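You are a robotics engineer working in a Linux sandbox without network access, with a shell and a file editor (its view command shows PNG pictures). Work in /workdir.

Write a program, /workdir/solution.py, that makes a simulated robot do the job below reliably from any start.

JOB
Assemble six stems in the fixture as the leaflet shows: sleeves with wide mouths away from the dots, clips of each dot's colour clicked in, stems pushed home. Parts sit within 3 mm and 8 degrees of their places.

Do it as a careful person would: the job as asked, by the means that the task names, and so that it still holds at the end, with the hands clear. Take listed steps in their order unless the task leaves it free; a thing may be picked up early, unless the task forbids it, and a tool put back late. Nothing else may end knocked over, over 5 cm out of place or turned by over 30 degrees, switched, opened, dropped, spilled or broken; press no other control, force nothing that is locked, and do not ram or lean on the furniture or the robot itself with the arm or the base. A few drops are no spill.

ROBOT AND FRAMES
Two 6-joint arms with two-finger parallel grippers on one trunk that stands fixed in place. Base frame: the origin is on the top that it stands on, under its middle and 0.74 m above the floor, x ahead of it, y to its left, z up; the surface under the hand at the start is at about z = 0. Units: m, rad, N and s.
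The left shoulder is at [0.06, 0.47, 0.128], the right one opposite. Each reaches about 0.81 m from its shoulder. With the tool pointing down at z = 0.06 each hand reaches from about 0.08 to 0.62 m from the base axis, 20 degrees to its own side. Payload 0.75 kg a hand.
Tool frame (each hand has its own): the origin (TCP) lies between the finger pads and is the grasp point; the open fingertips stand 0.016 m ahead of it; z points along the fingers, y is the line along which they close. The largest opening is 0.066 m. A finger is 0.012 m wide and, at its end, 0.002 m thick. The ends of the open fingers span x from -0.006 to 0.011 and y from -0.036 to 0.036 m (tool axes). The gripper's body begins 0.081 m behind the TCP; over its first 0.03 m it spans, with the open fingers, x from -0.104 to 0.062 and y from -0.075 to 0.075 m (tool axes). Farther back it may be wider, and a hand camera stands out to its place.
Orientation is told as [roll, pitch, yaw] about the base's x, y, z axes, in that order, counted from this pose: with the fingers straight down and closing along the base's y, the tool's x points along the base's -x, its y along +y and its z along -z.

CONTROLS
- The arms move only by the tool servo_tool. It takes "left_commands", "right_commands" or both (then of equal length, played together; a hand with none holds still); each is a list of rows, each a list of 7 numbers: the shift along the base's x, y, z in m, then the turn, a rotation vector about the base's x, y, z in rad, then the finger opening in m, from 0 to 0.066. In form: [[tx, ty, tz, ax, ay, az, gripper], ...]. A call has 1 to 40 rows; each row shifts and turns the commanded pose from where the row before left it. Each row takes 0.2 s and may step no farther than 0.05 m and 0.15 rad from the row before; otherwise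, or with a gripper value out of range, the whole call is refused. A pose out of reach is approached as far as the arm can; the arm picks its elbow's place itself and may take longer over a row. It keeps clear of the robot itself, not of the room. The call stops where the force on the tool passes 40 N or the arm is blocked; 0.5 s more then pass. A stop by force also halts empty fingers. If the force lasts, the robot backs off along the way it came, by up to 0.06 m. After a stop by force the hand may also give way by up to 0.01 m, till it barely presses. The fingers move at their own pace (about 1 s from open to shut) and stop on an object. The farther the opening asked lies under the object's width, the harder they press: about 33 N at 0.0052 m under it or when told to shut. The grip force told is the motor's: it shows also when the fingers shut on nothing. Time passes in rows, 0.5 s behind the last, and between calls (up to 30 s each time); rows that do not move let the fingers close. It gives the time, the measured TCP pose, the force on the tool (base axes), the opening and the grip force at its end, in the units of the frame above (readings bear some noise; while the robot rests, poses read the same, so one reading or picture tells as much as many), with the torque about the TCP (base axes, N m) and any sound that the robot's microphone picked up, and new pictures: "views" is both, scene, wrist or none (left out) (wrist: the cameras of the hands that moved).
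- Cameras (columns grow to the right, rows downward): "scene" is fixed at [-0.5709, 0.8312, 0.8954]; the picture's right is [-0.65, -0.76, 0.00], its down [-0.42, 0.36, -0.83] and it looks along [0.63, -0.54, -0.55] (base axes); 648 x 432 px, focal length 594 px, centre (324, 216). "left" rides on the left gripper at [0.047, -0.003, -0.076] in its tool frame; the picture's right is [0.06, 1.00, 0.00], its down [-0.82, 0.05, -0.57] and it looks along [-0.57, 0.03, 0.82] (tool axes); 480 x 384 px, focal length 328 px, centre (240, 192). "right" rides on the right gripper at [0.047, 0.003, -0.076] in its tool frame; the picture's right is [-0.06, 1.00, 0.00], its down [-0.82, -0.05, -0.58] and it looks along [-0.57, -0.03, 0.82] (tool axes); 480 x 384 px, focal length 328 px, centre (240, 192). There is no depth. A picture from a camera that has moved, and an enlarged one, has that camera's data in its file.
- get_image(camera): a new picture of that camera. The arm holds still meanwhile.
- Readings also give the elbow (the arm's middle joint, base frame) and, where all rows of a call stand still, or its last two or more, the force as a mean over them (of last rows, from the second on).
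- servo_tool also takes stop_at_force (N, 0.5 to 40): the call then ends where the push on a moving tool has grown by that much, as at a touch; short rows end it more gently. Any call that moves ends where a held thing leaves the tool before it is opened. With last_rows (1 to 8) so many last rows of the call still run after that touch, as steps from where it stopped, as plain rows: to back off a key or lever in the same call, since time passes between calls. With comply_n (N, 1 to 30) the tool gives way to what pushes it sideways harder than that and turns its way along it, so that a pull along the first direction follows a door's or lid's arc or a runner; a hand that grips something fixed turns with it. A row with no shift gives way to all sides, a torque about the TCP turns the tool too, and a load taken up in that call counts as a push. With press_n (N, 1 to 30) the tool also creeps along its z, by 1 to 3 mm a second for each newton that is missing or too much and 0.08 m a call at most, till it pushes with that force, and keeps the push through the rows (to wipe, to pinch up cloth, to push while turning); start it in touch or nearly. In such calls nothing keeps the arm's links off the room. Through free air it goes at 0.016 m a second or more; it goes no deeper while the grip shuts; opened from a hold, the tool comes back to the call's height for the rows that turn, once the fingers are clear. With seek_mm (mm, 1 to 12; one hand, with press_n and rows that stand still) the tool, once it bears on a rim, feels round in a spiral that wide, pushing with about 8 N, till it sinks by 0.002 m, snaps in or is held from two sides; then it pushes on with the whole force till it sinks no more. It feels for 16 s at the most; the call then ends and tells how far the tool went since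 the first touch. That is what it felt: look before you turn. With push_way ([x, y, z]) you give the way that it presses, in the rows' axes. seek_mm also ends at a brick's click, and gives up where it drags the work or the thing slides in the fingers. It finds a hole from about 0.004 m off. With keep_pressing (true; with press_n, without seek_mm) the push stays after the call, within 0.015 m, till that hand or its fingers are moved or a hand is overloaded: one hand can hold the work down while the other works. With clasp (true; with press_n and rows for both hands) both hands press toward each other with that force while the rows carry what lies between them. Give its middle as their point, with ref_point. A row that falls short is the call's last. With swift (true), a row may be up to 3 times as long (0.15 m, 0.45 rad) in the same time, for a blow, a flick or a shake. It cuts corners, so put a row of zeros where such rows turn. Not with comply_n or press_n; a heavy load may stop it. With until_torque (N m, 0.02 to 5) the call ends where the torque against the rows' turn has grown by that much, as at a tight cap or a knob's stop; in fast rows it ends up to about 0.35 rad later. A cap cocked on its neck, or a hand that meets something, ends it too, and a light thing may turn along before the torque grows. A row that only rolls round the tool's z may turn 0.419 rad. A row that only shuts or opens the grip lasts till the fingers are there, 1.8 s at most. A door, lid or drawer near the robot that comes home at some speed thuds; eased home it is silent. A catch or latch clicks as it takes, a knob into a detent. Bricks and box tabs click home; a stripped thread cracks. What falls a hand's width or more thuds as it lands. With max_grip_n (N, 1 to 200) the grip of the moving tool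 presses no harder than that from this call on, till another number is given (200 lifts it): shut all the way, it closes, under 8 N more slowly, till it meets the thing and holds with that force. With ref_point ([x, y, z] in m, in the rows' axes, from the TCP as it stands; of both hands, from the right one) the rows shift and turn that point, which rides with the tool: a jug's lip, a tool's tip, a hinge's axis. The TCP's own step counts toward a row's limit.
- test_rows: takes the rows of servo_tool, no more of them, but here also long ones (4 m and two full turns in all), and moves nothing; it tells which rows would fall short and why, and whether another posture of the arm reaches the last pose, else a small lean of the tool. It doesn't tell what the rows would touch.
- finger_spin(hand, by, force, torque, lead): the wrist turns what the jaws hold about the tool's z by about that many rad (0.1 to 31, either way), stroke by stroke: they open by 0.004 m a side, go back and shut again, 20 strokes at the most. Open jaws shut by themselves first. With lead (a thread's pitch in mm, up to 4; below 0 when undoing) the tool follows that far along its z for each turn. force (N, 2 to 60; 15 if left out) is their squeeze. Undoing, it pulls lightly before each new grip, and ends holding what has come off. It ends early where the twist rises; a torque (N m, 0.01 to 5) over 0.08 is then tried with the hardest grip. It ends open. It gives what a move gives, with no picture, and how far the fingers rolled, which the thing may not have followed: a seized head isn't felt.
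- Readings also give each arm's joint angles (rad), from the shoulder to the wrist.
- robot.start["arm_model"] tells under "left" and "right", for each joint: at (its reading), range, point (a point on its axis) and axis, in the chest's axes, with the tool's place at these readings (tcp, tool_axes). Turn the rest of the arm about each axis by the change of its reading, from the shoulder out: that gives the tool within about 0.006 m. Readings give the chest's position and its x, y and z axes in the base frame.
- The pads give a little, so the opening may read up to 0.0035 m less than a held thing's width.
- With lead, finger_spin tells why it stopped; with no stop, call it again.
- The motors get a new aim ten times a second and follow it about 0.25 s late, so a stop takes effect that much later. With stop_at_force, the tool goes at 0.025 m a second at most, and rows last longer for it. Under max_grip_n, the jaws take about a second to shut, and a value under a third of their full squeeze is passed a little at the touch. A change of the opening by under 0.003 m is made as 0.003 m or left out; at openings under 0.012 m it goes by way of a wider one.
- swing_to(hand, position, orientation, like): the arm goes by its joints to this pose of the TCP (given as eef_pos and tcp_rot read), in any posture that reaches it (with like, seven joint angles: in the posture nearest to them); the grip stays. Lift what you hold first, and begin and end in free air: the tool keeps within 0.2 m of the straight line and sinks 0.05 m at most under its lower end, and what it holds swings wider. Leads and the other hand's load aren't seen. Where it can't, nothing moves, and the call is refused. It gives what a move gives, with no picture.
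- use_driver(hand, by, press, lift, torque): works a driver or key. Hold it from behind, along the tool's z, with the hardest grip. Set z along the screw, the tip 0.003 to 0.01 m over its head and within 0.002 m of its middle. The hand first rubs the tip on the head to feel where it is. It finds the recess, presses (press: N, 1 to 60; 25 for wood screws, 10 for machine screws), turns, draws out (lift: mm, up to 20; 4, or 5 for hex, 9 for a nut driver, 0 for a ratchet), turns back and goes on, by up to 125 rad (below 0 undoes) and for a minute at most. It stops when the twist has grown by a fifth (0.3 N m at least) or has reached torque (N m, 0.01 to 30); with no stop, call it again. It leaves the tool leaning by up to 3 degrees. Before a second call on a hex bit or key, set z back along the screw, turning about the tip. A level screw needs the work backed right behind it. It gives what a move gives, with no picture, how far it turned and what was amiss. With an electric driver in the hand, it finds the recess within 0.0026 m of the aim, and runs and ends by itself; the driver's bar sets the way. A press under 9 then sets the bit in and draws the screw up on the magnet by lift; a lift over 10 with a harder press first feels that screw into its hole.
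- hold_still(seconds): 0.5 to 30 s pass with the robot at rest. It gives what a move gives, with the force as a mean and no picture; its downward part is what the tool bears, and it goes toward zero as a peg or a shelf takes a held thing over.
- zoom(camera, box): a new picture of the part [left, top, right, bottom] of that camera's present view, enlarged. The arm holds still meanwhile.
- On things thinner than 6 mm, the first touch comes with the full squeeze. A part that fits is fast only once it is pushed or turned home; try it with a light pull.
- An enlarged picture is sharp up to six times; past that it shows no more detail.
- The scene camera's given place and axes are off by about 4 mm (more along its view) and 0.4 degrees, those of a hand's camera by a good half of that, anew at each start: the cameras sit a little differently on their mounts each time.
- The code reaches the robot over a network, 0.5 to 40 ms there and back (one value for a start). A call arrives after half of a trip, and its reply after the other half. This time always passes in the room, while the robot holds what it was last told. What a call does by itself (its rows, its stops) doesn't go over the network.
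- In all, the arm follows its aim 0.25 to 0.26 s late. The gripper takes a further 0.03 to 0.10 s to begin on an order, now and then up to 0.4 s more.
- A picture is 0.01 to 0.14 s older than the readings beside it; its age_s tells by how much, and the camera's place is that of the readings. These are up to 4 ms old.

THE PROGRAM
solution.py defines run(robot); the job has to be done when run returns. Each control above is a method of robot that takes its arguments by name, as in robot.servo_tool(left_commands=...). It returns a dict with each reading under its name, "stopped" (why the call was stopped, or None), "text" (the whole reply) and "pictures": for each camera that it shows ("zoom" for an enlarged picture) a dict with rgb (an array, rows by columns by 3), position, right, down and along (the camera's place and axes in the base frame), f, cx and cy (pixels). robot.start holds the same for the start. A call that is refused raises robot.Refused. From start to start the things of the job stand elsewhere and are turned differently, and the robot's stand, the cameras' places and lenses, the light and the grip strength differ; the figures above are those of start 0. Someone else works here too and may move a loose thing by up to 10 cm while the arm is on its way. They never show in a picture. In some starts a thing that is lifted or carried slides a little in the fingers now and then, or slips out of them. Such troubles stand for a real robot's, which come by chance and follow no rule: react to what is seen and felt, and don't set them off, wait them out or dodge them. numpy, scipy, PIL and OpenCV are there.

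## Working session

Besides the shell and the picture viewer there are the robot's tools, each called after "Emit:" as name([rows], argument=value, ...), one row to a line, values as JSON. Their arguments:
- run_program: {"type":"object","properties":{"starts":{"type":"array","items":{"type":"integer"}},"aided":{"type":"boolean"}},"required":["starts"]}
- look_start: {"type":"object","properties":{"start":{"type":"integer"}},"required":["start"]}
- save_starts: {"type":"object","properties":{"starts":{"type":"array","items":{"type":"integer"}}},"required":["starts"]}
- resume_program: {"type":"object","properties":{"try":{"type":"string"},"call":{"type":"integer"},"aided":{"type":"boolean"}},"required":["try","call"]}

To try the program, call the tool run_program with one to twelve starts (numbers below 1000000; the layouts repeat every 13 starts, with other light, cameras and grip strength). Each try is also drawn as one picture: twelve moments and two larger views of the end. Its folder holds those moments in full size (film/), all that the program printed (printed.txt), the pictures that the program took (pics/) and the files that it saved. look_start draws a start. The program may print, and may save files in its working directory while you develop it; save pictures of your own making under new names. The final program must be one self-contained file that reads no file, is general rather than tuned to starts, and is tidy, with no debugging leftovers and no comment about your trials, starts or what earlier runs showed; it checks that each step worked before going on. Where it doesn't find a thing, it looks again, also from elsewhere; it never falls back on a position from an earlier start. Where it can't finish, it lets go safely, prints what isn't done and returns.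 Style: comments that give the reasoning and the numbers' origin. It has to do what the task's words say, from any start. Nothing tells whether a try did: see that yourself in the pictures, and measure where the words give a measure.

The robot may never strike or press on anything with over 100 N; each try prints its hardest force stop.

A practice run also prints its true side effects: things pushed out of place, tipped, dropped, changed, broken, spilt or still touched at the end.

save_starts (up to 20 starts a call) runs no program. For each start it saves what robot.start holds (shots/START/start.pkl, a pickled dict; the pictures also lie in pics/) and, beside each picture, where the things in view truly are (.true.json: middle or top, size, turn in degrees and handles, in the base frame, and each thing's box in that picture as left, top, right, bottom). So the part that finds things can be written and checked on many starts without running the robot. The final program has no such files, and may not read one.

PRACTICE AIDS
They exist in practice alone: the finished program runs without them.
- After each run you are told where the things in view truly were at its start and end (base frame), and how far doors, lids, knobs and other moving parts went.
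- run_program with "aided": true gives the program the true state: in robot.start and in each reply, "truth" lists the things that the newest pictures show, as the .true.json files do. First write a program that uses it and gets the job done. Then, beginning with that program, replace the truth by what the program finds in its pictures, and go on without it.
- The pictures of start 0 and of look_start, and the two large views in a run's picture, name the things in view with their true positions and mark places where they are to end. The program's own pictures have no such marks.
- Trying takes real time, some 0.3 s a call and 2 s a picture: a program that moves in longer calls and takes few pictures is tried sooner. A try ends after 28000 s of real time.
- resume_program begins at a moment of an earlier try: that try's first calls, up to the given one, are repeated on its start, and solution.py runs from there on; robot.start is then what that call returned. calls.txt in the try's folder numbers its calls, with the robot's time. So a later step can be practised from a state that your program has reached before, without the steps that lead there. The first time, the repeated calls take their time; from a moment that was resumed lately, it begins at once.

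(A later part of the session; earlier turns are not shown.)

```bash
cd /workdir; cat dev/hooks.py; cat tmp/lays.py; grep -n "MISHAP\|STEP\|CHOSE" runs/085_start402/log.txt | tail -40
```

```text
# ============================== development hooks
import pickle, time, sys, os, warnings
warnings.simplefilter('ignore')
np.set_printoptions(suppress=True, linewidth=220, precision=2)
_log = open('log.txt', 'a', buffering=1)
_raw = open('raw.pkl', 'ab')
DBG = dict(calls=0, pics=0, clock=0, truth=None, save=True)
def log(*a): print(f"[{DBG['calls']} {DBG['clock']:.0f}s]", *a, file=_log)
def fmt(T):
    e = Rotation.from_matrix(T[:3, :3]).as_euler('xyz') / DEG
    return f"({T[0,3]:.1f},{T[1,3]:.1f},{T[2,3]:.1f}|{e[0]:.1f},{e[1]:.1f},{e[2]:.1f})"
def fmh(T): return fmt(T @ pose(DOWN))
class Spy:
    def __init__(s, r): pickle.dump({a: b for a, b in r.start.items() if a != 'pictures'}, open('start.pkl', 'wb')); s.r = r; s.start = r.start; s.Refused = r.Refused
    def __getattr__(s, n):
        f = getattr(s.r, n)
        def g(**k):
            if n == 'servo_tool': flush_pics()
            DBG['calls'] += 1; r = f(**k); DBG['clock'] = r.get('clock', DBG['clock'])
            if r.get('truth'): DBG['truth'] = r['truth']
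            if n == 'servo_tool':
                pickle.dump((DBG['calls'], k, {a: b for a, b in r.items() if a not in ('pictures', 'truth', 'text')}), _raw); _raw.flush()
                h = 'left' if 'left_commands' in k else 'right'; rows = np.array(k[h + '_commands'])
                ex = {a: b for a, b in r.items() if not (a.startswith(('left_', 'right_', 'chest', 'stops so', 'stopped in')) or a.endswith('z of') or a in ('clock', 'text', 'pictures', 'truth', 'arm_model') or b is None)}
                more = [l for l in r['text'].split('\n') if l and not l.startswith(('left', 'right', 'chest', 'clock', 'truth', 'heard', 'stop'))]
                if more: ex['text'] = more
                log(' ', h[0], len(rows), (rows[:, :3].sum(0) * 1000).round(1), f"g{rows[-1,6]*1000:.0f}", {a: b for a, b in k.items() if 'commands' not in a and a != 'views'} or '', '->', (np.array(r[h + '_eef_pos']) * 1000).round(1), 'F', r[h + '_force'], f"w{r[h+'_gripper_width']*1000:.1f}", ex or '')
            return r
        return g
_pinit = Picture.__init__
def _pi(s, data):
    _pinit(s, data); DBG['pics'] += 1; s.n = DBG['calls']; s.data = data; s.ms = []; s.truth = DBG['truth']
Picture.__init__ = _pi
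_minit = Match.__init__
NAMES = {id(FIXTURE): 'fix', id(SLEEVE.shape): 'sleeve', id(STEM.shape): 'stem', id(LEAFLET): 'leaf', id(ROD): 'rod', **{id(k.shape): 'clip' for k in CLIPS.values()}}
def _mi(s, picture, shape, guess, cov, blockers=()):
    t = time.time(); _minit(s, picture, shape, guess, cov, blockers); name = NAMES.get(id(shape), 'other')
    d = twist(inv(guess) @ s.pose); d[3:] /= DEG
    picture.ms.append(dict(name=name, colour=shape.colour, guess=guess, cov=cov, pose=s.pose, score=s.score, merit=s.merit, blockers=[(NAMES.get(id(a)), b) for a, b in blockers], px=s._view(s.pose)[0]))
    log(f"   match {name} pic{picture.n} score {s.score:.2f} n {s.seen} d {d.round(1)} wh {s.whole:.2f} m {s.merit:.3g} {time.time()-t:.2f}s")
    if picture not in PENDING: PENDING.append(picture)
PENDING = []
def flush_pics():
    while PENDING:
        picture = PENDING.pop()
        if not DBG['save']: continue
        over = cv2.resize(cv2.convertScaleAbs(picture.rgb, alpha=1.35), None, fx=2, fy=2, interpolation=cv2.INTER_CUBIC)
        for m in picture.ms:
            if any(o['name'] == m['name'] and o['merit'] > m['merit'] and norm(o['pose'][:3, 3] - m['pose'][:3, 3]) < 30 for o in picture.ms): continue
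            px = m['px']
            for u in ((px[picture.shows(px)] + .5) * 2 - .5).round().astype(int): over[u[1]:u[1] + 2, u[0]:u[0] + 2] = dict(fix=(0, 255, 255), sleeve=(255, 255, 0)).get(m['name'], (255, 255, 255))
        os.makedirs('o', exist_ok=True); cv2.imwrite(f'o/{picture.n}.jpg', over[..., ::-1])
        pickle.dump(dict(data={k: v for k, v in picture.data.items() if k != 'rgb'}, png=cv2.imencode('.png', picture.rgb)[1], free=np.packbits(picture.free), ms=[{k: v for k, v in m.items() if k != 'px'} for m in picture.ms], arm=getattr(picture, 'arm', None), truth=picture.truth), open(f'o/{picture.n}.pkl', 'wb'))
Match.__init__ = _mi
_apic = Arm.picture
def _ap(s, *a, **k):
    p = _apic(s, *a, **k); p.arm = dict(side=s.side, hand=s.hand, mount=s.mount, q=s.q, width=s.width, base=s.base); return p
Arm.picture = _ap
def snap(arm, name, box=None):
    r = arm.robot.get_image(camera=arm.side) if box is None else arm.robot.zoom(camera=arm.side, box=box)
    cv2.imwrite(name + '.png', list(r['pictures'].values())[0]['rgb'][..., ::-1])
def truth(kind): return [t for t in DBG['truth'] if kind in t['name']]
def brief(kind): return [(t['centre'], t['yaw'], t['tilt'], t['foot_top_z']) for t in truth(kind) if t['centre'][2] > 0.028]
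def tpose(t): return shift(*np.array(t['centre']) * 1000) @ turn(z=t['yaw'] * DEG)
GLOB = dict(FIXTURE=FIXTURE, SLEEVE=SLEEVE, STEM=STEM, **{'c' + k: v for k, v in CLIPS.items()})
GLOB.update({f'{k}r{i}': r for k, v in list(GLOB.items()) if k != 'FIXTURE' for i, r in enumerate(v.rests)})
CLS = dict(Bay=Bay, Picture=Picture, Job=Job, Arm=Arm, Planner=Planner, Part=Part, Grasp=Grasp)
def _flat(o, seen):
    for k, v in GLOB.items():
        if o is v: return ('#g', k)
    if isinstance(o, Spy): return ('#r',)
    if isinstance(o, Grasp): return ('#t', [_flat(v, seen) for v in o])
    if isinstance(o, Picture): return ('#o', 'Picture', id(o), {k: ('#v', getattr(o, k)) for k in ('f', 'centre', 'size')})
    if type(o).__name__ in CLS:
        if id(o) in seen: return ('#ref', id(o))
        seen.add(id(o)); return ('#o', type(o).__name__, id(o), {k: _flat(v, seen) for k, v in o.__dict__.items() if k != 'failures'})
    if isinstance(o, dict): return ('#d', [(_flat(k, seen), _flat(v, seen)) for k, v in o.items()])
    if isinstance(o, (list, tuple)): return ('#l' if isinstance(o, list) else '#u', [_flat(v, seen) for v in o])
    return ('#v', o)
def _unflat(f, robot, seen):
    u = lambda x: _unflat(x, robot, seen); t = f[0]
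    if t == '#g': return GLOB[f[1]]
    if t == '#r': return robot
    if t == '#t': return Grasp(*map(u, f[1]))
    if t == '#ref': return seen[f[1]]
    if t == '#o':
        o = seen[f[2]] = CLS[f[1]].__new__(CLS[f[1]]); o.__dict__.update({k: u(v) for k, v in f[3].items()}); return o
    if t == '#d': return {u(k): u(v) for k, v in f[1]}
    if t == '#l': return [u(v) for v in f[1]]
    if t == '#u': return tuple(u(v) for v in f[1])
    return f[1]
def save_job(job, name):
    os.makedirs('ck', exist_ok=True); pickle.dump((_flat(job, set()), DBG['calls']), open(f'ck/{name}.pkl', 'wb')); log('CHECKPOINT', name, DBG['calls'])
def load_job(robot, f):
    d, DBG['calls'] = pickle.load(open(f, 'rb')); old = _unflat(d, robot, {})
    job = Job(robot); fresh = job.arms; job.__dict__.update(old.__dict__)
    for a, b in zip(job.arms, fresh):
        a.__dict__.update({k: v for k, v in b.__dict__.items() if k not in a.__dict__}); a._note(robot.start)
    for p in job.plan.loose: p.__dict__.setdefault('looks', 0)
    for b in job.bays: b.__dict__.update({k: v for k, v in Bay(b.number).__dict__.items() if k not in b.__dict__})
    return job
def wrap(cls, name, before=None, after=None):
    f = getattr(cls, name)
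    def g(*a, **k):
        if before: before(*a, **k)
        r = f(*a, **k)
        if after: after(r, *a, **k)
        return r
    setattr(cls, name, g)
T0 = time.time()
def _loc(r, a, p, shape, guesses, *b, **k):
    log('  located', NAMES.get(id(shape)), 'NONE' if r is None else fmt(r), 'hand', fmh(a.hand))
wrap(Arm, 'believe', after=lambda r, a, s: log('  located', 'NONE' if r is None else fmt(r), f'score {s.score:.2f}', 'hand', fmh(a.hand)))
wrap(Arm, 'locate_held', after=lambda r, a, p, shape, guess, *b, **k: log('  held', fmt(pose(DOWN) @ guess), '->', 'NONE' if r is None else fmt(pose(DOWN) @ r)))
wrap(Arm, 'go', after=lambda r, a, h, *b, **k: log('  go', fmh(h), 'off', gap(h, a.hand)[:3].round(1)))
wrap(Planner, 'route', after=lambda r, p, a, g: len(r) > 2 and log('  VIA', a.load and a.load.kind.name, fmh(r[0]), fmh(r[1])))
wrap(Arm, 'lean', after=lambda r, a, e: log('  lean', e.round(0), fmh(a.hand)))
wrap(Arm, 'feel', after=lambda r, a, *b, **k: log('  felt', fmh(a.hand)))
wrap(Job, 'scan', after=lambda r, j, *b: log(' known', [(p.kind.name, p.pose[:2, 3].round().astype(int).tolist(), int(heading(p.ground) / DEG), int(np.arccos(p.rest[2, 2]) / DEG), round(float(p.score), 2)) for p in j.plan.loose]))
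wrap(Job, 'prepare', after=lambda r, j: log('PREPARED', ''.join(b.colour[0] for b in j.bays), len(j.plan.loose), fmt(inv(j.arms[0].base)), fmt(inv(j.arms[1].base)), [(p.kind.name[:2], *p.pose[:3, 3].round().astype(int).tolist(), round(float(p.score), 2)) for p in j.plan.loose]))
wrap(Job, 'choose', after=lambda r, j, *b: log(' CHOSE', r and (r[0].kind.name, fmt(r[0].pose), r[2].side, round(float(r[1].cost), 1), fmh(r[1].hand), 'square' if r[1].square else 'SHUNT')))
def _att(j, step, bay, *b):
    name = step.replace('first check', 'sleeve')
    (step in bay.lacks()) and save_job(j, f'{name.split()[-1]}{bay.number}'); (step in bay.lacks()) and log('STEP', name, bay.number, f'real {time.time()-T0:.0f}s')
wrap(Job, 'attempt', before=_att)
_merr = Mishap.__init__
def _mm(s, *a): _merr(s, *a); log('MISHAP', *a); DBG['mishap'] = True
Mishap.__init__ = _mm
def allthings(robot):
    r = robot.get_image(camera='scene'); cv2.imwrite(f"scene{DBG['calls']}.jpg", r['pictures']['scene']['rgb'][..., ::-1])
    return [(''.join(w[:3] for w in t['name'].split()[-2:]), [int(round(v * 1000)) for v in t['centre']], t['yaw'], t['tilt']) for t in r.get('truth') or []]
def _rec(j, *b):
    import traceback; e = sys._getframe(2).f_locals.get('mishap')
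    if e is not None and not isinstance(e, Mishap): log('MISHAP ERROR', ''.join(traceback.format_exception(e))[-900:])
    if DBG['truth']: log('TRUTH', allthings(j.busy.robot))
wrap(Job, 'recover', before=_rec)
wrap(Job, 'run', after=lambda r, j: DBG['truth'] and log('FINAL', allthings(j.busy.robot)))
def _chk(r, j, a, p, bay):
    if DBG['truth']: log('  TRUE', [(t['name'].split()[-1], [int(round(v * 1000)) for v in t['centre']], t['yaw'], t['tilt']) for t in DBG['truth'] if t['centre'][2] > 0.028 and abs(t['centre'][0] * 1000 - apply(inv(a.base), (bay.x, 0, 0))[0]) < 24])
wrap(Job, 'check_sleeve', after=_chk)
_run = run
def run(robot):
    try: main(Spy(robot))
    finally: flush_pics(); log('END', f'real {time.time()-T0:.0f}s')
main = _run
import re,sys,glob,numpy as np
np.set_printoptions(suppress=True,precision=1,linewidth=200)
def num(s): return [float(x) for x in re.findall(r'-?\d+\.?\d*', s)]
rows=[]
for f in sorted(sum([glob.glob(f'runs/{a}_start*/log.txt') for a in sys.argv[1:]],[])):
    L=[l.rstrip() for l in open(f) if '   match' not in l]
    step=None
    for i,l in enumerate(L):
        if 'STEP' in l: step=l.split('STEP')[1].split()[:2]
        if step and step[0]=='clip' and "g24 {'max_grip_n': 200}" in l and i>3 and ' go (' in L[i-2] and ' g0 ' in L[i-1]:
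            t=num(L[i-2].split(' go ')[1])
            if not (48<t[2]<60 and abs(t[1])<15): continue
            F=num(L[i-3].split('F')[1])[:3]
            p0=np.array(num(L[i-3].split('->')[1])[:3]); p1=np.array(num(L[i-1].split('->')[1])[:3]); p2=np.array(num(l.split('->')[1])[:3])
            # result
            seg=L[i+1:i+60]; loc=[x for x in seg[:7] if 'located' in x]
            if len(loc)<2 or any('INJECTED' in x for x in seg[:6]): continue
            s=num(loc[0].split('located')[1])[:6] if 'NONE' not in loc[0] else None
            c=num(loc[1].split('located')[1])[:6] if 'NONE' not in loc[1] else None
            res='?'
            presses=0
            for x in seg:
                if "g0 {'max_grip_n': 200}" in x: presses+=1
                if 'snap' in x: res='ok%d'%presses; break
                if 'not clicked' in x: res='MISS%d'%presses; break
                if 'MISHAP' in x: res='other'; break
            rel=np.array([c[0]-s[0],c[1]-s[1]+2.6,c[2]-s[2]-13.4,c[3],c[4],(c[5]-s[5]+180)%360-180]) if c and s else np.full(6,99)
            rows.append((f[5:17],int(l[1:].split()[0]),step[1],L[i-1].split()[2],round(p0[0]),round(t[4]),np.array(t[6:9]),F[2],(p1-p0)[:2],(p2-p0)[:2],rel,res))
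import collections
print(collections.Counter(r[-1] for r in rows))
A=np.array([r[6] for r in rows]); print('off mean',A.mean(0),'std',A.std(0))
for r in rows:
    if r[-1]!='ok1' or np.abs(r[6][:2]).max()>1.6: print(*r)
for lo,hi in ((0,220),(220,320),(320,410),(410,460),(460,600)):
    B=[r for r in rows if lo<=r[4]<hi]; O=np.array([r[6] for r in B])
    print(lo,hi,len(B),sum(r[-1].startswith('MISS') for r in B),O.mean(0),O.std(0))
1233:[249 426s] STEP sleeve 4 real 767s
1234:[249 426s]  CHOSE ('sleeve', '(10.0,-389.1,12.5|0.0,0.0,80.5)', 'right', 0.0, '(-3.9,0.0,-3.5|0.0,30.0,0.0)', 'square')
1304:[273 468s] STEP sleeve 5 real 812s
1305:[273 468s]  CHOSE ('sleeve', '(-163.7,-440.5,12.5|0.0,0.0,-68.3)', 'right', 4.6, '(41.0,-1.9,-5.7|18.0,0.0,180.0)', 'SHUNT')
1354:[291 502s]  CHOSE ('sleeve', '(-100.3,-365.6,12.5|0.0,0.0,-68.8)', 'right', 1.3, '(-3.9,0.0,-3.5|0.0,30.0,0.0)', 'square')
1426:[316 539s] STEP clip 1 real 887s
1427:[316 539s]  CHOSE ('blue clip', '(-222.0,-250.2,20.0|0.0,0.0,-73.6)', 'right', 1.8, '(0.7,0.0,-1.3|0.0,-8.0,0.0)', 'square')
1501:[349 579s] STEP clip 2 real 913s
1502:[349 579s]  CHOSE ('green clip', '(-198.9,-319.0,20.0|0.0,0.0,-74.6)', 'right', 3.6, '(2.3,-0.0,0.3|0.0,28.0,180.0)', 'SHUNT')
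1543:[369 610s]  CHOSE ('green clip', '(-133.6,-281.6,3.5|0.0,0.0,-73.6)', 'right', 0.9, '(0.0,0.0,-2.0|0.0,0.0,0.0)', 'square')
1637:[402 653s] STEP clip 3 real 961s
1638:[402 653s]  CHOSE ('blue clip', '(-232.5,-213.6,20.0|0.0,0.0,-73.7)', 'right', 4.3, '(-0.7,0.0,-1.3|0.0,-8.0,180.0)', 'square')
1708:[433 693s] STEP clip 4 real 987s
1709:[433 693s]  CHOSE ('green clip', '(-211.0,-286.9,20.0|0.0,0.0,-74.2)', 'right', 1.2, '(1.3,-0.0,-0.7|0.0,15.0,180.0)', 'SHUNT')
1749:[453 719s]  CHOSE ('green clip', '(-138.1,-265.1,3.5|0.0,0.0,-73.0)', 'right', 1.5, '(-2.5,0.0,0.5|0.0,30.0,0.0)', 'square')
1843:[486 765s] STEP clip 5 real 1030s
1844:[486 765s]  CHOSE ('red clip', '(-243.9,-176.9,20.0|0.0,0.0,-74.5)', 'right', 2.8, '(0.0,0.0,-2.0|0.0,0.0,0.0)', 'SHUNT')
1881:[504 788s]  CHOSE ('red clip', '(-165.4,-175.8,3.5|0.0,0.0,-73.9)', 'right', 1.2, '(-2.5,0.0,0.5|0.0,30.0,0.0)', 'square')
1963:[531 822s] MISHAP the clip has not clicked in
1966:[532 824s]  CHOSE ('red clip', '(120.2,-2.7,56.9|1.0,-2.8,-97.7)', 'right', 0.6, '(-2.5,0.0,0.5|0.0,-30.0,180.0)', 'square')
1997:[535 831s]  CHOSE ('red clip', '(119.6,-3.4,56.9|1.7,-3.2,-89.2)', 'left', 0.4, '(2.5,-0.0,0.5|0.0,30.0,180.0)', 'square')
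2047:[549 865s] MISHAP the fingers did not close on the red clip
2050:[550 866s]  CHOSE ('red clip', '(120.2,-2.5,57.0|-11.2,-2.4,-90.4)', 'left', 1.4, '(2.5,0.0,0.5|0.0,-30.0,0.0)', 'square')
2122:[572 901s] MISHAP the clip has not clicked in
2125:[573 902s]  CHOSE ('red clip', '(120.8,-7.2,57.2|-2.8,-11.8,-82.8)', 'left', 0.6, '(2.5,0.0,0.5|0.0,-30.0,0.0)', 'square')
2174:[585 922s] MISHAP the left arm can't reach
2181:[587 923s] MISHAP the left arm can't reach
2200:[597 937s]  CHOSE ('red clip', '(124.2,98.2,3.5|0.0,0.0,-90.7)', 'left', 0.0, '(2.5,0.0,0.5|0.0,-30.0,0.0)', 'square')
2530:[641 988s] MISHAP the clip has not clicked in
2533:[642 1000s]  CHOSE ('red clip', '(122.4,-1.0,58.7|64.9,-2.3,-95.2)', 'right', 3.8, '(-3.5,0.0,1.5|0.0,-45.0,180.0)', 'SHUNT')
2578:[653 1024s] MISHAP there is no room to put the red clip down
2581:[654 1037s] MISHAP there is no room to put the red clip down
2584:[655 1052s] MISHAP there is no room to put the red clip down
2587:[656 1068s] MISHAP there is no room to put the red clip down
2590:[657 1082s] MISHAP there is no room to put the red clip down
2593:[658 1095s] MISHAP there is no room to put the red clip down
2594:[658 1095s] MISHAP bay 6 can't be finished
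2597:[659 1109s] MISHAP there is no room to put the red clip down
2600:[660 1123s] MISHAP there is no room to put the red clip down
2603:[661 1137s] MISHAP there is no room to put the red clip down
```

```bash
cd /workdir; cat dev/p3_shapes.py; sed -n 1,180p dev/p1_geom.py
```

```text
# ----------------------------------------------------------------------------- the things
# All sizes are the things' own, measured in close-up pictures. The world is the fixture's
# frame: origin on the table under its middle, x along the row of bays, the dots towards -y.

PITCH = 48.0                                # from bay to bay
PLATE, BEAM, POSTS = 12.0, 29.6, 45.4       # heights of the fixture's three levels
DOT_Y, DOT_RADIUS = -72.0, 8.4
SLEEVE_AXIS = 12.5                          # above whatever a sleeve lies on
STEM_AXIS, CLIP_MIDDLE = 5.5, 3.5           # likewise
SEAT = 42.5                                 # height of a seated sleeve's axis
POCKET = 3.0                                # the pocket's middle, along the sleeve
BOARD, RAIL = 8.5, 16.5                     # the rack: a board, and on it the rail where the clips wait


def bay_x(bay):
    return PITCH * (bay - 2.5)


def fixture_shape():
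    shape = Shape()
    shape.box((-149.5, -99.3, 0), (149.5, 67.6, PLATE))
    shape.chain([(-149.5, -99.3, PLATE), (149.5, -99.3, PLATE), (149.5, 67.6, PLATE), (-149.5, 67.6, PLATE)],
                [50, 30, 50, 30])
    for x in map(bay_x, range(6)):
        shape.arc(np.array([x, DOT_Y, PLATE]), *np.eye(3)[:2], DOT_RADIUS, 16)
        shape.box((x - 7.9, -56, PLATE), (x + 7.9, 56, BEAM))
        for sx in (-1, 1):
            shape.line((x + sx * 7.9, -40.15, BEAM), (x + sx * 7.9, 40.15, BEAM), 16)
            for sy in (-1, 1):
                def at(across, along, z):
                    return x + sx * across, sy * along, z
                # A block under each end of the beam carries two L-shaped posts.
                shape.box(at(0, 40.15, PLATE), at(19.4, 56, BEAM))
                shape.box(at(15.15, 40.15, PLATE), at(19.4, 56, POSTS))
                shape.box(at(11.95, 51.7, PLATE), at(19.4, 56, POSTS))
                outline = [(19.4, 56), (11.95, 56), (11.95, 51.7), (15.15, 51.7), (15.15, 40.15), (19.4, 40.15)]
                shape.chain([at(a, b, POSTS) for a, b in outline], [3, 1, 1, 4, 1, 6])
                shape.chain([at(0, 56, PLATE), at(19.4, 56, PLATE), at(19.4, 56, POSTS)], [4, 6])
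                shape.chain([at(7.9, 40.15, PLATE), at(19.4, 40.15, PLATE), at(19.4, 40.15, POSTS)], [2, 6])
                shape.chain([at(0, 56, BEAM), at(11.95, 56, BEAM), at(11.95, 56, POSTS)], [3, 3])
                shape.line(at(7.9, 40.15, BEAM), at(15.15, 40.15, BEAM), 2)
    return shape


def sleeve_shape():
    """x runs from the wide mouth to the narrow one, and the clip's pocket faces up."""
    shape = Shape("grey", 44)
    wide, waist, narrow, rib = 13.4, 11.65, 11.95, 13.4
    back, front, floor, rails = -6.5, 12.4, 8.7, 10.85      # the pocket
    for end, radius, mouth in ((-1, wide, 9.5), (1, narrow, 8.0)):
        shape.tube(end * 51, radius - 1.3, end * 49.7, radius, 1)
        shape.ring(end * 49.7, radius, 24)
        shape.ring(end * 51, radius - 1.3, 24)
        shape.ring(end * 51, mouth, 20)
    shape.tube(-49.7, wide, -11.15, wide, 14)
    shape.tube(-11.15, waist, back, waist, 2)
    shape.tube(front, waist, 24, waist, 0)
    shape.tube(24, narrow, 49.7, narrow, 10)
    shape.ring(-11.15, wide, 30)
    shape.ring(-11.15, waist, 24)
    for a, b in ((14.55, 17.1), (21.3, 23.95)):
        shape.tube(a, rib, b, rib, 0)
        shape.ring(a, rib, 28)
        shape.ring(b, rib, 28)
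    shape.box((back, -8, -8), (front, 8, floor))
    for x in (back, front):
        shape.ring(x, waist, 6, 30)
        shape.line((x, -6.4, floor), (x, 6.4, floor), 5)
    for s in (-1, 1):
        for a, b in ((-13.9, -11.3), (14.55, 17.1), (21.3, 23.95)):     # lugs at the sides
            shape.box((a, 0, -3.3), (b, s * 16.55, 3.3))
            for z in (-3.3, 3.3):
                shape.chain([(a, s * 13, z), (a, s * 16.55, z), (b, s * 16.55, z), (b, s * 13, z)], [2, 2, 2])
            for x in (a, b):
                shape.line((x, s * 16.55, 3.3), (x, s * 16.55, -3.3), 2)
        shape.box((back, s * 6.4, 0), (front, s * 8.2, rails))
        shape.chain([(back, s * 6.4, rails), (front, s * 6.4, rails), (front, s * 8.2, rails), (back, s * 8.2, rails)],
                    [8, 1, 8, 1])
        shape.line((back, s * 6.4, floor), (front, s * 6.4, floor), 6)
    return shape


def stem_shape():
    """x runs from the forked head to the tip; the fork's slot is upright."""
    shape = Shape("orange", 90)
    profile = [(108, 2.7), (106, 4.5), (-68.8, 4.5), (-72.3, 7.0), (-75.9, 5.8), (-85.0, 5.8)]
    for a, b, count in zip(profile, profile[1:], (2, 45, 2, 2, 4)):
        shape.tube(*a, *b, count)
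    # The long sides say nothing about where the stem ends, so the few edges across it count more.
    shape.ring(108, 2.7, 30)
    shape.ring(106, 4.5, 50)
    shape.ring(-72.3, 7.0, 16, 90)
    for a, b, y0, y1, z, counts in ((-85.0, -92.9, -8.2, 8.2, 5.0, [2, 6, 2, 6]),       # the collar
                                    (-92.9, -108, 2.9, 7.25, 4.8, [5, 2, 5]),           # the prongs
                                    (-92.9, -108, -2.9, -7.25, 4.8, [5, 2, 5])):
        shape.box((a, y0, -z), (b, y1, z))
        for s in (-1, 1):
            shape.chain([(a, y0, s * z), (b, y0, s * z), (b, y1, s * z), (a, y1, s * z)], counts)
        for y in (y0, y1):
            shape.line((b, y, -z), (b, y, z), 3)
    return shape


def rod_shape():
    """The middle of a stem's shaft. That is all that surely shows of one that is perched."""
    shape = Shape("orange", 60)
    shape.tube(-68, 4.5, 68, 4.5, 40)
    return shape


def clip_shape(colour):
    """Two rails with a back wall and a floor; the roller sits between them at +x."""
    shape = Shape(colour)
    x, y, z, inner, back, roller = 8.5, 5.4, 3.5, 3.7, -5.4, 1.6
    shape.box((-x, -y, -z), (back, y, z))
    shape.box((-x, -y, -z), (roller, y, -1.5))
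    shape.box((roller, -y, -1), (7, y, 1))
    shape.line((back, -inner, z), (back, inner, z), 5)
    shape.line((7, -inner, 0), (7, inner, 0), 4)
    for level_z in (1, -z):
        shape.line((roller, -inner, level_z), (roller, inner, level_z), 5)
    for s in (-1, 1):
        shape.box((-x, s * inner, -z), (x, s * y, z))
        shape.line((-x, -y, s * z), (-x, y, s * z), 7)
        shape.chain([(-x, s * y, z), (-x, s * y, -z), (x, s * y, -z), (x, s * y, z)], [4, 10, 4, 10])
        shape.chain([(roller, s * inner, -z), (x, s * inner, -z), (x, s * inner, z), (back, s * inner, z)], [4, 4, 8])
        shape.face((0, s, 0), ((-7, -3.5, 0, 3.5, 7), [s * y], (-2, 0, 2), 0))
    rails, between = ((-7, -2.5, 2.5, 7), (-4.5, 4.5)), (-2, 0, 2)
    shape.face((0, 0, 1), (*rails, [z], 0), ([-7.2], between, [z], 0), ((-3.5, -2, -0.5), between, [2], -0.55),
               ((3.3, 4.8), (-1.8, 1.8), [2.3], -0.05))
    shape.face((0, 0, -1), (*rails, [-z], 0), ((-7, -4.5, -2, 0), between, [-z], 0), ((3.8, 5.3), (-1.8, 1.8), [-2], -0.2))
    shape.face((-1, 0, 0), ([-x], (-3.5, 0, 3.5), between, 0))
    shape.face((1, 0, 0), ([x], (-4.5, 4.5), between, 0), ([7], (-1.8, 1.8), (-1, 1), -0.1))
    return shape


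def rack_shape():
    shape = Shape()
    for x, y, z in ((115, 25, BOARD - 0.5), (110, 4, RAIL - 0.5)):
        shape.box((-x, -y, -20), (x, y, z))
        shape.chain([(-x, -y, z), (x, -y, z), (x, y, z), (-x, y, z)], [30, y // 2 + 1] * 2)
    return shape


def leaflet_shape():
    """The origin is the middle of its foot; it leans back by 30 degrees."""
    shape = Shape()
    shape.chain([(0, 210, 0), (151, 210, 263), (151, -210, 263), (0, -210, 0)], [40] * 4)
    return shape


def finger_shape(opening):
    """The fingers' sharp outlines in the hand's frame."""
    shape = Shape()
    for s in (-1, 1):
        y = opening / 2
        shape.chain([(-22.97, s * (y + 5.03), -50), (-4.97, s * y, 0), (4.97, s * y, 0), (4.97, s * (y + 1.78), 0),
                     (9.92, s * (y + 13), -25)], [25, 10, 2, 16])
    return shape


def finger_shadows(opening):
    """Two polygons in the hand's frame that cover all that the camera sees of the fingers."""
    outline = np.array([(-30, 7, -70), (-5, 0, 0), (5, 0, 0), (5, 1.8, 0), (14, 21, -44), (15, 70, -44), (-30, 70, -70)])
    return [(outline + (0, opening / 2, 0)) * (1, s, 1) for s in (-1, 1)]


FIXTURE, ROD, RACK, LEAFLET = fixture_shape(), rod_shape(), rack_shape(), leaflet_shape()
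"""Assembles six stems in their fixture: a sleeve into each cradle, a clip of the dot's colour
into the sleeve's pocket, and a stem through both.

The arms are soft, and their readings are off by more than the parts' play, so the hand cameras
guide all of it. Edge models of the things are matched to the pictures, and a Kalman filter turns
each match into a better idea of where the hand is. Every step is checked, by sight, by the width
of the grip or by ear, and is done again if it has failed."""

from collections import namedtuple
from contextlib import suppress
from copy import copy
from itertools import product

import cv2
import numpy as np
from scipy.linalg import block_diag
from scipy.spatial.transform import Rotation

# ----------------------------------------------------------------------------- poses
# Lengths are in mm throughout; only the calls to the robot use metres. A pose is a
# 4 x 4 matrix, a twist is [shift in mm, rotation vector in rad].

DEG = np.pi / 180
DOWN = np.diag([-1.0, 1.0, -1.0])       # the tool's axes at roll = pitch = yaw = 0


def pose(R=None, p=(0, 0, 0)):
    T = np.eye(4)
    T[:3, 3] = p
    if R is not None:
        T[:3, :3] = R
    return T


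def shift(x=0.0, y=0.0, z=0.0):
    return pose(None, (x, y, z))


def turn(x=0.0, y=0.0, z=0.0):
    return pose(cv2.Rodrigues(np.array([x, y, z], float))[0])


def inv(T):
    return pose(T[:3, :3].T, -T[:3, :3].T @ T[:3, 3])


def apply(T, points):
    return np.asarray(points, float) @ T[:3, :3].T + T[:3, 3]


def rotvec(T):
    return Rotation.from_matrix(T[:3, :3]).as_rotvec()


def twist(T):
    return np.r_[T[:3, 3], rotvec(T)]


def untwist(d):
    return shift(*d[:3]) @ turn(*d[3:])


def gap(A, B):
    """The twist in the base's axes that takes pose A to pose B."""
    return np.r_[B[:3, 3] - A[:3, 3], rotvec(B @ inv(A))]


def nudge(T, d):
    """Pose T moved by a twist in the base's axes."""
    return pose(turn(*d[3:])[:3, :3] @ T[:3, :3], T[:3, 3] + d[:3])


def heading(T):
    return np.arctan2(T[1, 0], T[0, 0])


def level(T, z=None):
    """Pose T laid flat, optionally at height z."""
    return shift(T[0, 3], T[1, 3], T[2, 3] if z is None else z) @ turn(z=heading(T))


def spread(x, y, z, roll, pitch, yaw):
    """Standard deviations of a pose along and about its own axes, from mm and degrees."""
    return np.array([x, y, z, roll * DEG, pitch * DEG, yaw * DEG])


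def near(seen, wanted, limits):
    return seen is not None and bool((np.abs(twist(inv(wanted) @ seen)) < limits).all())


def norm(v):
    return float(np.linalg.norm(v))


def axes_pose(axes, p):
    U, _, V = np.linalg.svd(np.array(axes, float).T)    # the readings are rounded
    return pose(U @ V, p)


# ----------------------------------------------------------------------------- shapes

class Shape:
    """A rigid thing as the edges that show in a picture and the solids that hide them."""

    def __init__(self, colour=None, solid=0.0):
        self.colour = colour
        self.core = np.outer(np.linspace(-solid, solid, 30 if solid else 0), (1, 0, 0))     # points inside it
        self.faces = []                     # flat sides: the normal, and points with their shades
        self.marks = np.zeros((0, 6))       # points on sharp edges, with their tangents
        self.boxes = np.zeros((0, 2, 3))
        self.tubes = []                     # round bodies about x: x0, r0, x1, r1, points

    def line(self, a, b, count):
        a, b = np.array(a, float), np.array(b, float)
        points = a + np.outer((np.arange(count) + 0.5) / count, b - a)
        self._add(points, np.tile((b - a) / norm(b - a), (count, 1)))

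    def chain(self, corners, counts):
        for i, count in enumerate(counts):
            self.line(corners[i], corners[(i + 1) % len(corners)], count)

    def arc(self, centre, u, v, radius, count, start=-180, end=180):
        a = (start + (end - start) * (np.arange(count)[:, None] + 0.5) / count) * DEG
        self._add(centre + radius * (np.cos(a) * u + np.sin(a) * v), np.cos(a) * v - np.sin(a) * u)

    def ring(self, x, radius, count, half=180):
        """A circle about x, or the part of it within `half` degrees of the top."""
        self.arc(np.array([x, 0, 0]), np.array([0, 0, 1]), np.array([0, 1, 0]), radius, count, -half, half)

    def box(self, a, b):
        self.boxes = np.vstack([self.boxes, [[np.minimum(a, b), np.maximum(a, b)]]])

    def tube(self, x0, r0, x1, r1, count):
        self.tubes.append((x0, r0, x1, r1, count))

    def face(self, normal, *grids):
        """Each grid is lists of x, y and z, and the logarithm of its brightness there."""
        self.faces.append((np.array(normal), np.array([(*p, shade) for *axes, shade in grids for p in product(*axes)])))

    def _add(self, points, tangents):
        self.marks = np.vstack([self.marks, np.hstack([points, tangents])])

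    def all_edges(self, eye):
        """The sharp edges and the outlines of the round bodies as seen from the eye."""
        rows = [self.marks]
        for x0, r0, x1, r1, count in self.tubes:
            slope = (r1 - r0) / (x1 - x0)
            cosine = (r0 + slope * (eye[0] - x0)) / np.hypot(eye[1], eye[2])
            t = (np.arange(count)[:, None] + 0.5) / max(count, 1)
            for side in (-1, 1):
                a = np.arctan2(eye[2], eye[1]) + side * np.arccos(np.clip(cosine, -1, 1))
                along = np.array([1, slope * np.cos(a), slope * np.sin(a)])
                first = np.array([x0, r0 * np.cos(a), r0 * np.sin(a)])
                rows.append(np.hstack([first + t * (x1 - x0) * along, np.tile(along / norm(along), (count, 1))]))
        return np.vstack(rows)

    def edges(self, eye):
        rows = self.all_edges(eye)
        return rows[~self.hides(rows[:, :3], eye)]

    def hides(self, points, eye, margin=-0.3):
        """Which points a solid hides from the eye. Solids are grown by the margin: shrunk a
        little so as not to hide their own edges, grown to keep clear of another thing's."""
        way = eye - points
        way[np.abs(way) < 1e-6] = 1e-6
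        hidden = np.zeros(len(points), bool)
        if len(self.boxes):
            a = (self.boxes[:, 0] - margin - points[:, None]) / way[:, None]
            b = (self.boxes[:, 1] + margin - points[:, None]) / way[:, None]
            enters, leaves = np.minimum(a, b).max(2), np.maximum(a, b).min(2)
            hidden = ((leaves > enters) & (leaves > 0)).any(1)
        for x0, r0, x1, r1, _ in self.tubes:
            a = (min(x0, x1) - margin - points[:, 0]) / way[:, 0]
            b = (max(x0, x1) + margin - points[:, 0]) / way[:, 0]
            enters, leaves = np.maximum(np.minimum(a, b), 0), np.maximum(a, b)
            closest = -(points[:, 1:] * way[:, 1:]).sum(1) / (way[:, 1:] ** 2).sum(1)
            across = points[:, 1:] + np.clip(closest, enters, leaves)[:, None] * way[:, 1:]
            hidden |= (leaves > enters) & (np.hypot(*across.T) < min(r0, r1) + margin)
        return hidden
```

```bash
cd /workdir; sed -n 1905,1966p runs/085_start402/log.txt | grep -v "   match" | cut -c1-200; echo ......; sed -n 2480,2582p runs/085_start402/log.txt | grep -v "   match" | cut -c1-220
```

```text
[507 792s]   located (-166.1,-175.9,3.5|0.3,-0.0,-73.7) score 0.71 hand (-151.9,-219.7,91.9|-0.7,30.2,-74.6)
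[508 795s]   r 5 [-12.3  33.4 -66.2] g66  -> [ 207.7 -196.5   44.2] F [1.6, 0.3, 2.6] w65.9 
[508 795s]   go (-162.6,-187.8,30.0|-0.0,30.0,-73.7) off [ 0.3  1.6 -0.9]
[509 795s]   located (-165.9,-175.0,3.5|0.5,0.0,-74.2) score 0.67 hand (-162.3,-186.5,28.8|-0.2,30.3,-73.7)
[510 797s]   r 4 [ -2.2   6.4 -10.9] g24  -> [ 204.9 -192.    33.4] F [0.1, -0.8, 2.8] w23.7 
[510 797s]   go (-164.4,-180.2,17.9|0.0,30.0,-74.2) off [-0.6 -1.9  0.1]
[511 798s]   r 4 [ 3.1  8.9 -3.1] g24  -> [ 206.3 -186.9   27.5] F [-1.7, -3.9, 3.1] w23.7 
[511 798s]   go (-165.3,-176.9,11.8|0.0,30.0,-74.2) off [ 1.8 -0.4  0.2]
[512 799s]   r 3 [-2.5  0.3  0.2] g24  -> [ 204.1 -186.2   27.3] F [-1.9, -3.2, 1.5] w23.7 
[512 799s]   go (-165.3,-176.9,12.0|-0.2,30.4,-74.2) off [-0.6  0.3 -0.3]
[513 801s]   r 4 [ 0.   4.2 -8.6] g24  -> [ 203.6 -183.2   19.4] F [-3.1, -5.6, 3.6] w23.7 
[513 801s]   go (-166.5,-172.6,4.0|0.0,30.0,-74.2) off [ 0.2 -1.3 -0.3]
[514 802s]   r 1 [0. 0. 0.] g0 {'max_grip_n': 8} -> [ 204.1 -181.5   19.4] F [-2.3, -2.6, 0.8] w10.6 
[515 804s]   r 4 [ 1.5  1.3 21.2] g0  -> [ 204.1 -182.    35.4] F [-0.2, -1.6, -5.2] w10.6 
[515 804s]   go (-165.8,-172.2,19.7|-0.2,30.0,-74.4) off [0.2 0.4 0.5]
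[516 806s]   r 8 [ 12.8 -50.8  69.4] g0  -> [ 214.1 -229.3  104.3] F [-1.2, 0.0, -4.7] w10.6 
[516 806s]   go (-153.0,-220.3,90.0|0.0,30.0,-74.2) off [-2.6  2.2 -0.4]
[517 809s]   r 11 [269.9 141.8  -5.5] g0  -> [484.7 -85.5  96.9] F [-9.7, -6.2, -1.6] w10.6 
[517 809s]   go (116.9,-74.5,90.2|-0.4,30.2,-90.4) off [ 1.1  1.7 -7.2]
[518 809s]   located (0.0,0.0,0.0|0.0,0.0,0.0) score 0.82 hand (118.3,-72.7,83.0|-1.2,29.6,-91.0)
[518 809s]   located (119.6,-0.0,42.6|-0.2,0.1,-90.2) score 0.64 hand (118.3,-72.7,82.9|-1.2,29.6,-91.0)
[519 811s]   r 7 [ -1.4  74.2 -10.3] g0  -> [485.8 -13.6  85.1] F [-10.5, -10.7, -1.0] w10.6 
[519 811s]   go (119.6,-0.3,73.2|-0.2,30.1,-90.3) off [-0.7  1.1 -1.5]
[520 812s]   r 3 [  2.7  -5.4 -10.6] g0  -> [487.5 -13.5  79. ] F [1.2, 1.1, 3.1] w10.6 
[520 812s]   go (119.6,-0.3,66.2|-0.2,30.1,-90.3) off [ 1.   1.1 -0.6]
[521 812s]   held (2.4,0.0,1.1|0.0,-30.0,0.0) -> (2.4,-0.0,0.8|1.4,-28.8,-1.1)
[521 812s]   located (119.6,0.1,42.5|-0.5,0.1,-90.3) score 0.66 hand (120.6,0.6,65.9|-0.1,29.9,-90.2)
[522 814s]   r 3 [ 1.  -0.3  1.8] g0  -> [487.1 -14.8  77.8] F [-8.4, -7.4, 0.1] w10.6 
[522 814s]   go (119.7,-0.8,62.4|-0.4,29.3,-90.1) off [0.4 0.1 2.2]
[523 815s]   r 3 [-2.8 -2.1 -8.7] g0  -> [485.2 -16.8  72.6] F [-1.9, -0.6, 2.4] w10.6 
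[523 815s]   go (119.7,-0.8,61.4|-0.6,29.6,-90.1) off [-1.6 -2.  -2.2]
[524 816s]   r 3 [5.1 4.6 5.7] g0  -> [489.4 -14.3  73.5] F [-13.3, -9.8, -0.9] w10.6 
[524 816s]   go (119.7,-0.8,59.1|-0.6,29.6,-90.1) off [2.8 0.5 1.1]
[525 817s]   r 3 [-3.6 -1.1 -0.1] g0  -> [486.6 -15.7  73. ] F [-12.1, -10.3, -0.8] w10.6 
[525 817s]   go (119.7,-0.8,60.2|-0.9,29.4,-90.1) off [-0.3 -0.9 -0.7]
[526 818s]   r 2 [ 0.2  0.8 -0. ] g0  -> [487.6 -14.7  73. ] F [-12.9, -10.3, -0.5] w10.6 
[526 818s]   go (119.7,-0.8,59.5|-0.9,29.4,-90.1) off [ 0.7  0.2 -0. ]
[527 819s]   r 4 [ -2.2  -1.5 -10.8] g0  -> [489.4 -14.2  70.6] F [7.7, 5.8, 8.7] w10.6 
[527 819s]   go (119.7,-0.8,54.9|-1.2,29.1,-90.1) off [2.7 0.7 2.4]
[528 820s]   r 1 [ 5.1  0.3 11.8] g0  -> [489.9 -13.9  70.6] F [10.0, 7.1, 4.7] w10.6 
[529 821s]   r 1 [0. 0. 0.] g24 {'max_grip_n': 200} -> [493.9 -15.3  70.8] F [8.0, 6.8, 0.9] w24.3 
[530 822s]   r 3 [  5.  -10.6  16.6] g24  -> [496.  -23.7  78.1] F [12.7, 11.2, -0.7] w24.6 
[530 822s]   go (127.0,-8.3,69.8|0.2,30.2,-90.6) off [ 2.3 -1.5 -4.9]
[531 822s]   located (120.2,0.0,42.5|0.6,-0.0,-89.9) score 0.65 hand (129.0,-9.8,64.9|-0.1,29.9,-91.1)
[531 822s]   located (120.2,-2.7,55.9|1.0,-2.8,-97.7) score 0.65 hand (129.0,-9.8,65.0|-0.1,29.9,-91.1)
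[531 822s] MISHAP the clip has not clicked in
[532 824s]   r 3 [ -0.3 -14.4  25. ] g24  -> [495.9 -36.7 103.3] F [13.0, 10.1, -0.2] w24.6 
[532 824s]   go (128.8,-24.2,90.0|-0.1,29.9,-91.1) off [0.2 1.4 0.2]
[532 824s]  CHOSE ('red clip', '(120.2,-2.7,56.9|1.0,-2.8,-97.7)', 'right', 0.6, '(-2.5,0.0,0.5|0.0,-30.0,180.0)', 'square')
......
[641 988s] MISHAP the clip has not clicked in
[642 1000s]   l 2 [0. 0. 0.] g66  -> [427.2  84.6 124. ] F [4.8, -5.4, 0.5] w65.6 
[642 1000s]   go (62.0,81.4,108.1|0.1,-14.8,-60.1) off [-0.2  1.   1.1]
[642 1000s]  CHOSE ('red clip', '(122.4,-1.0,58.7|64.9,-2.3,-95.2)', 'right', 3.8, '(-3.5,0.0,1.5|0.0,-45.0,180.0)', 'SHUNT')
[643 1003s]   l 12 [-22.3 345.   94. ] g66  -> [406.4 427.8 223.3] F [-0.5, -0.5, -2.9] w65.6 
[643 1003s]   go (33.4,424.1,201.2|-0.1,-0.1,-0.8) off [ 4.1 -0.1  6.6]
[644 1008s]   r 20 [  90.2  403.2 -129.6] g66  -> [486.2 -35.5  99.4] F [-9.4, -5.9, 0.3] w65.9 
[644 1008s]   go (120.0,-27.1,90.0|-0.0,-45.0,84.8) off [ 0.   0.8 -6.1]
[645 1008s]   located (122.9,-7.4,59.0|71.1,-3.7,-92.2) score 0.56 hand (120.0,-26.3,83.1|0.6,-44.8,84.8)
[646 1015s]   r 4 [ 4.8 -2.6 -1.3] g66  -> [487.4 -34.9  99. ] F [-8.9, -5.0, 0.4] w65.9 
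[646 1015s]   go (122.2,-25.1,81.8|0.0,-45.0,87.8) off [-1.3 -0.5  0.7]
[647 1015s]   located (123.2,-6.6,59.0|60.1,-0.7,-89.6) score 0.68 hand (120.9,-25.7,82.4|0.1,-44.8,87.5)
[648 1017s]   r 4 [ -0.7  14.4 -10.3] g24  -> [491.8 -25.3  87.9] F [-10.0, -7.3, 1.4] w24.3 
[648 1017s]   go (123.2,-14.3,71.9|0.0,-45.0,90.4) off [ 1.6 -1.4 -0.8]
[649 1018s]   r 3 [-0.3  6.2 -4.4] g24  -> [489.6 -17.9  84.9] F [-7.9, -5.9, -0.4] w24.3 
[649 1018s]   go (123.2,-9.4,66.9|0.0,-45.0,90.4) off [-0.5  1.1  1.3]
[650 1019s]   r 4 [ 0.4  5.6 -7.3] g24  -> [491.2 -13.4  76.2] F [-9.4, -8.5, 0.0] w24.3 
[650 1019s]   go (123.2,-3.0,60.6|0.0,-45.0,90.4) off [ 1.  -0.8 -1. ]
[651 1021s]   r 1 [0. 0. 0.] g0 {'max_grip_n': 8} -> [491.  -11.8  77.1] F [-5.4, -5.8, 1.5] w7.0 
[652 1022s]   r 4 [ 0.6  0.6 29.6] g0  -> [491.1 -11.2  88.6] F [0.7, 0.6, -4.6] w7.0 
[652 1022s]   go (124.0,-2.2,76.5|0.2,-45.1,90.1) off [-0.1  0.9 -4.3]
[653 1024s]   r 5 [  0.6 -35.   12.7] g0  -> [492.7 -42.  107.8] F [10.9, 7.3, -2.5] w7.0 
[653 1024s]   go (123.4,-32.5,90.0|0.0,-45.0,90.4) off [ 2.6 -0.1  1.4]
[653 1024s] MISHAP there is no room to put the red clip down
[654 1037s]   r 2 [0. 0. 0.] g0  -> [492.  -42.8 109.8] F [5.8, 4.4, -1.9] w7.0 
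[654 1037s]   go (126.0,-32.6,91.4|-0.3,-44.9,90.2) off [-0.7 -0.8  2. ]
[654 1037s] MISHAP there is no room to put the red clip down
[655 1052s]   r 2 [0. 0. 0.] g0  -> [492.3 -43.  112. ] F [4.0, 2.3, -1.1] w7.0 
```

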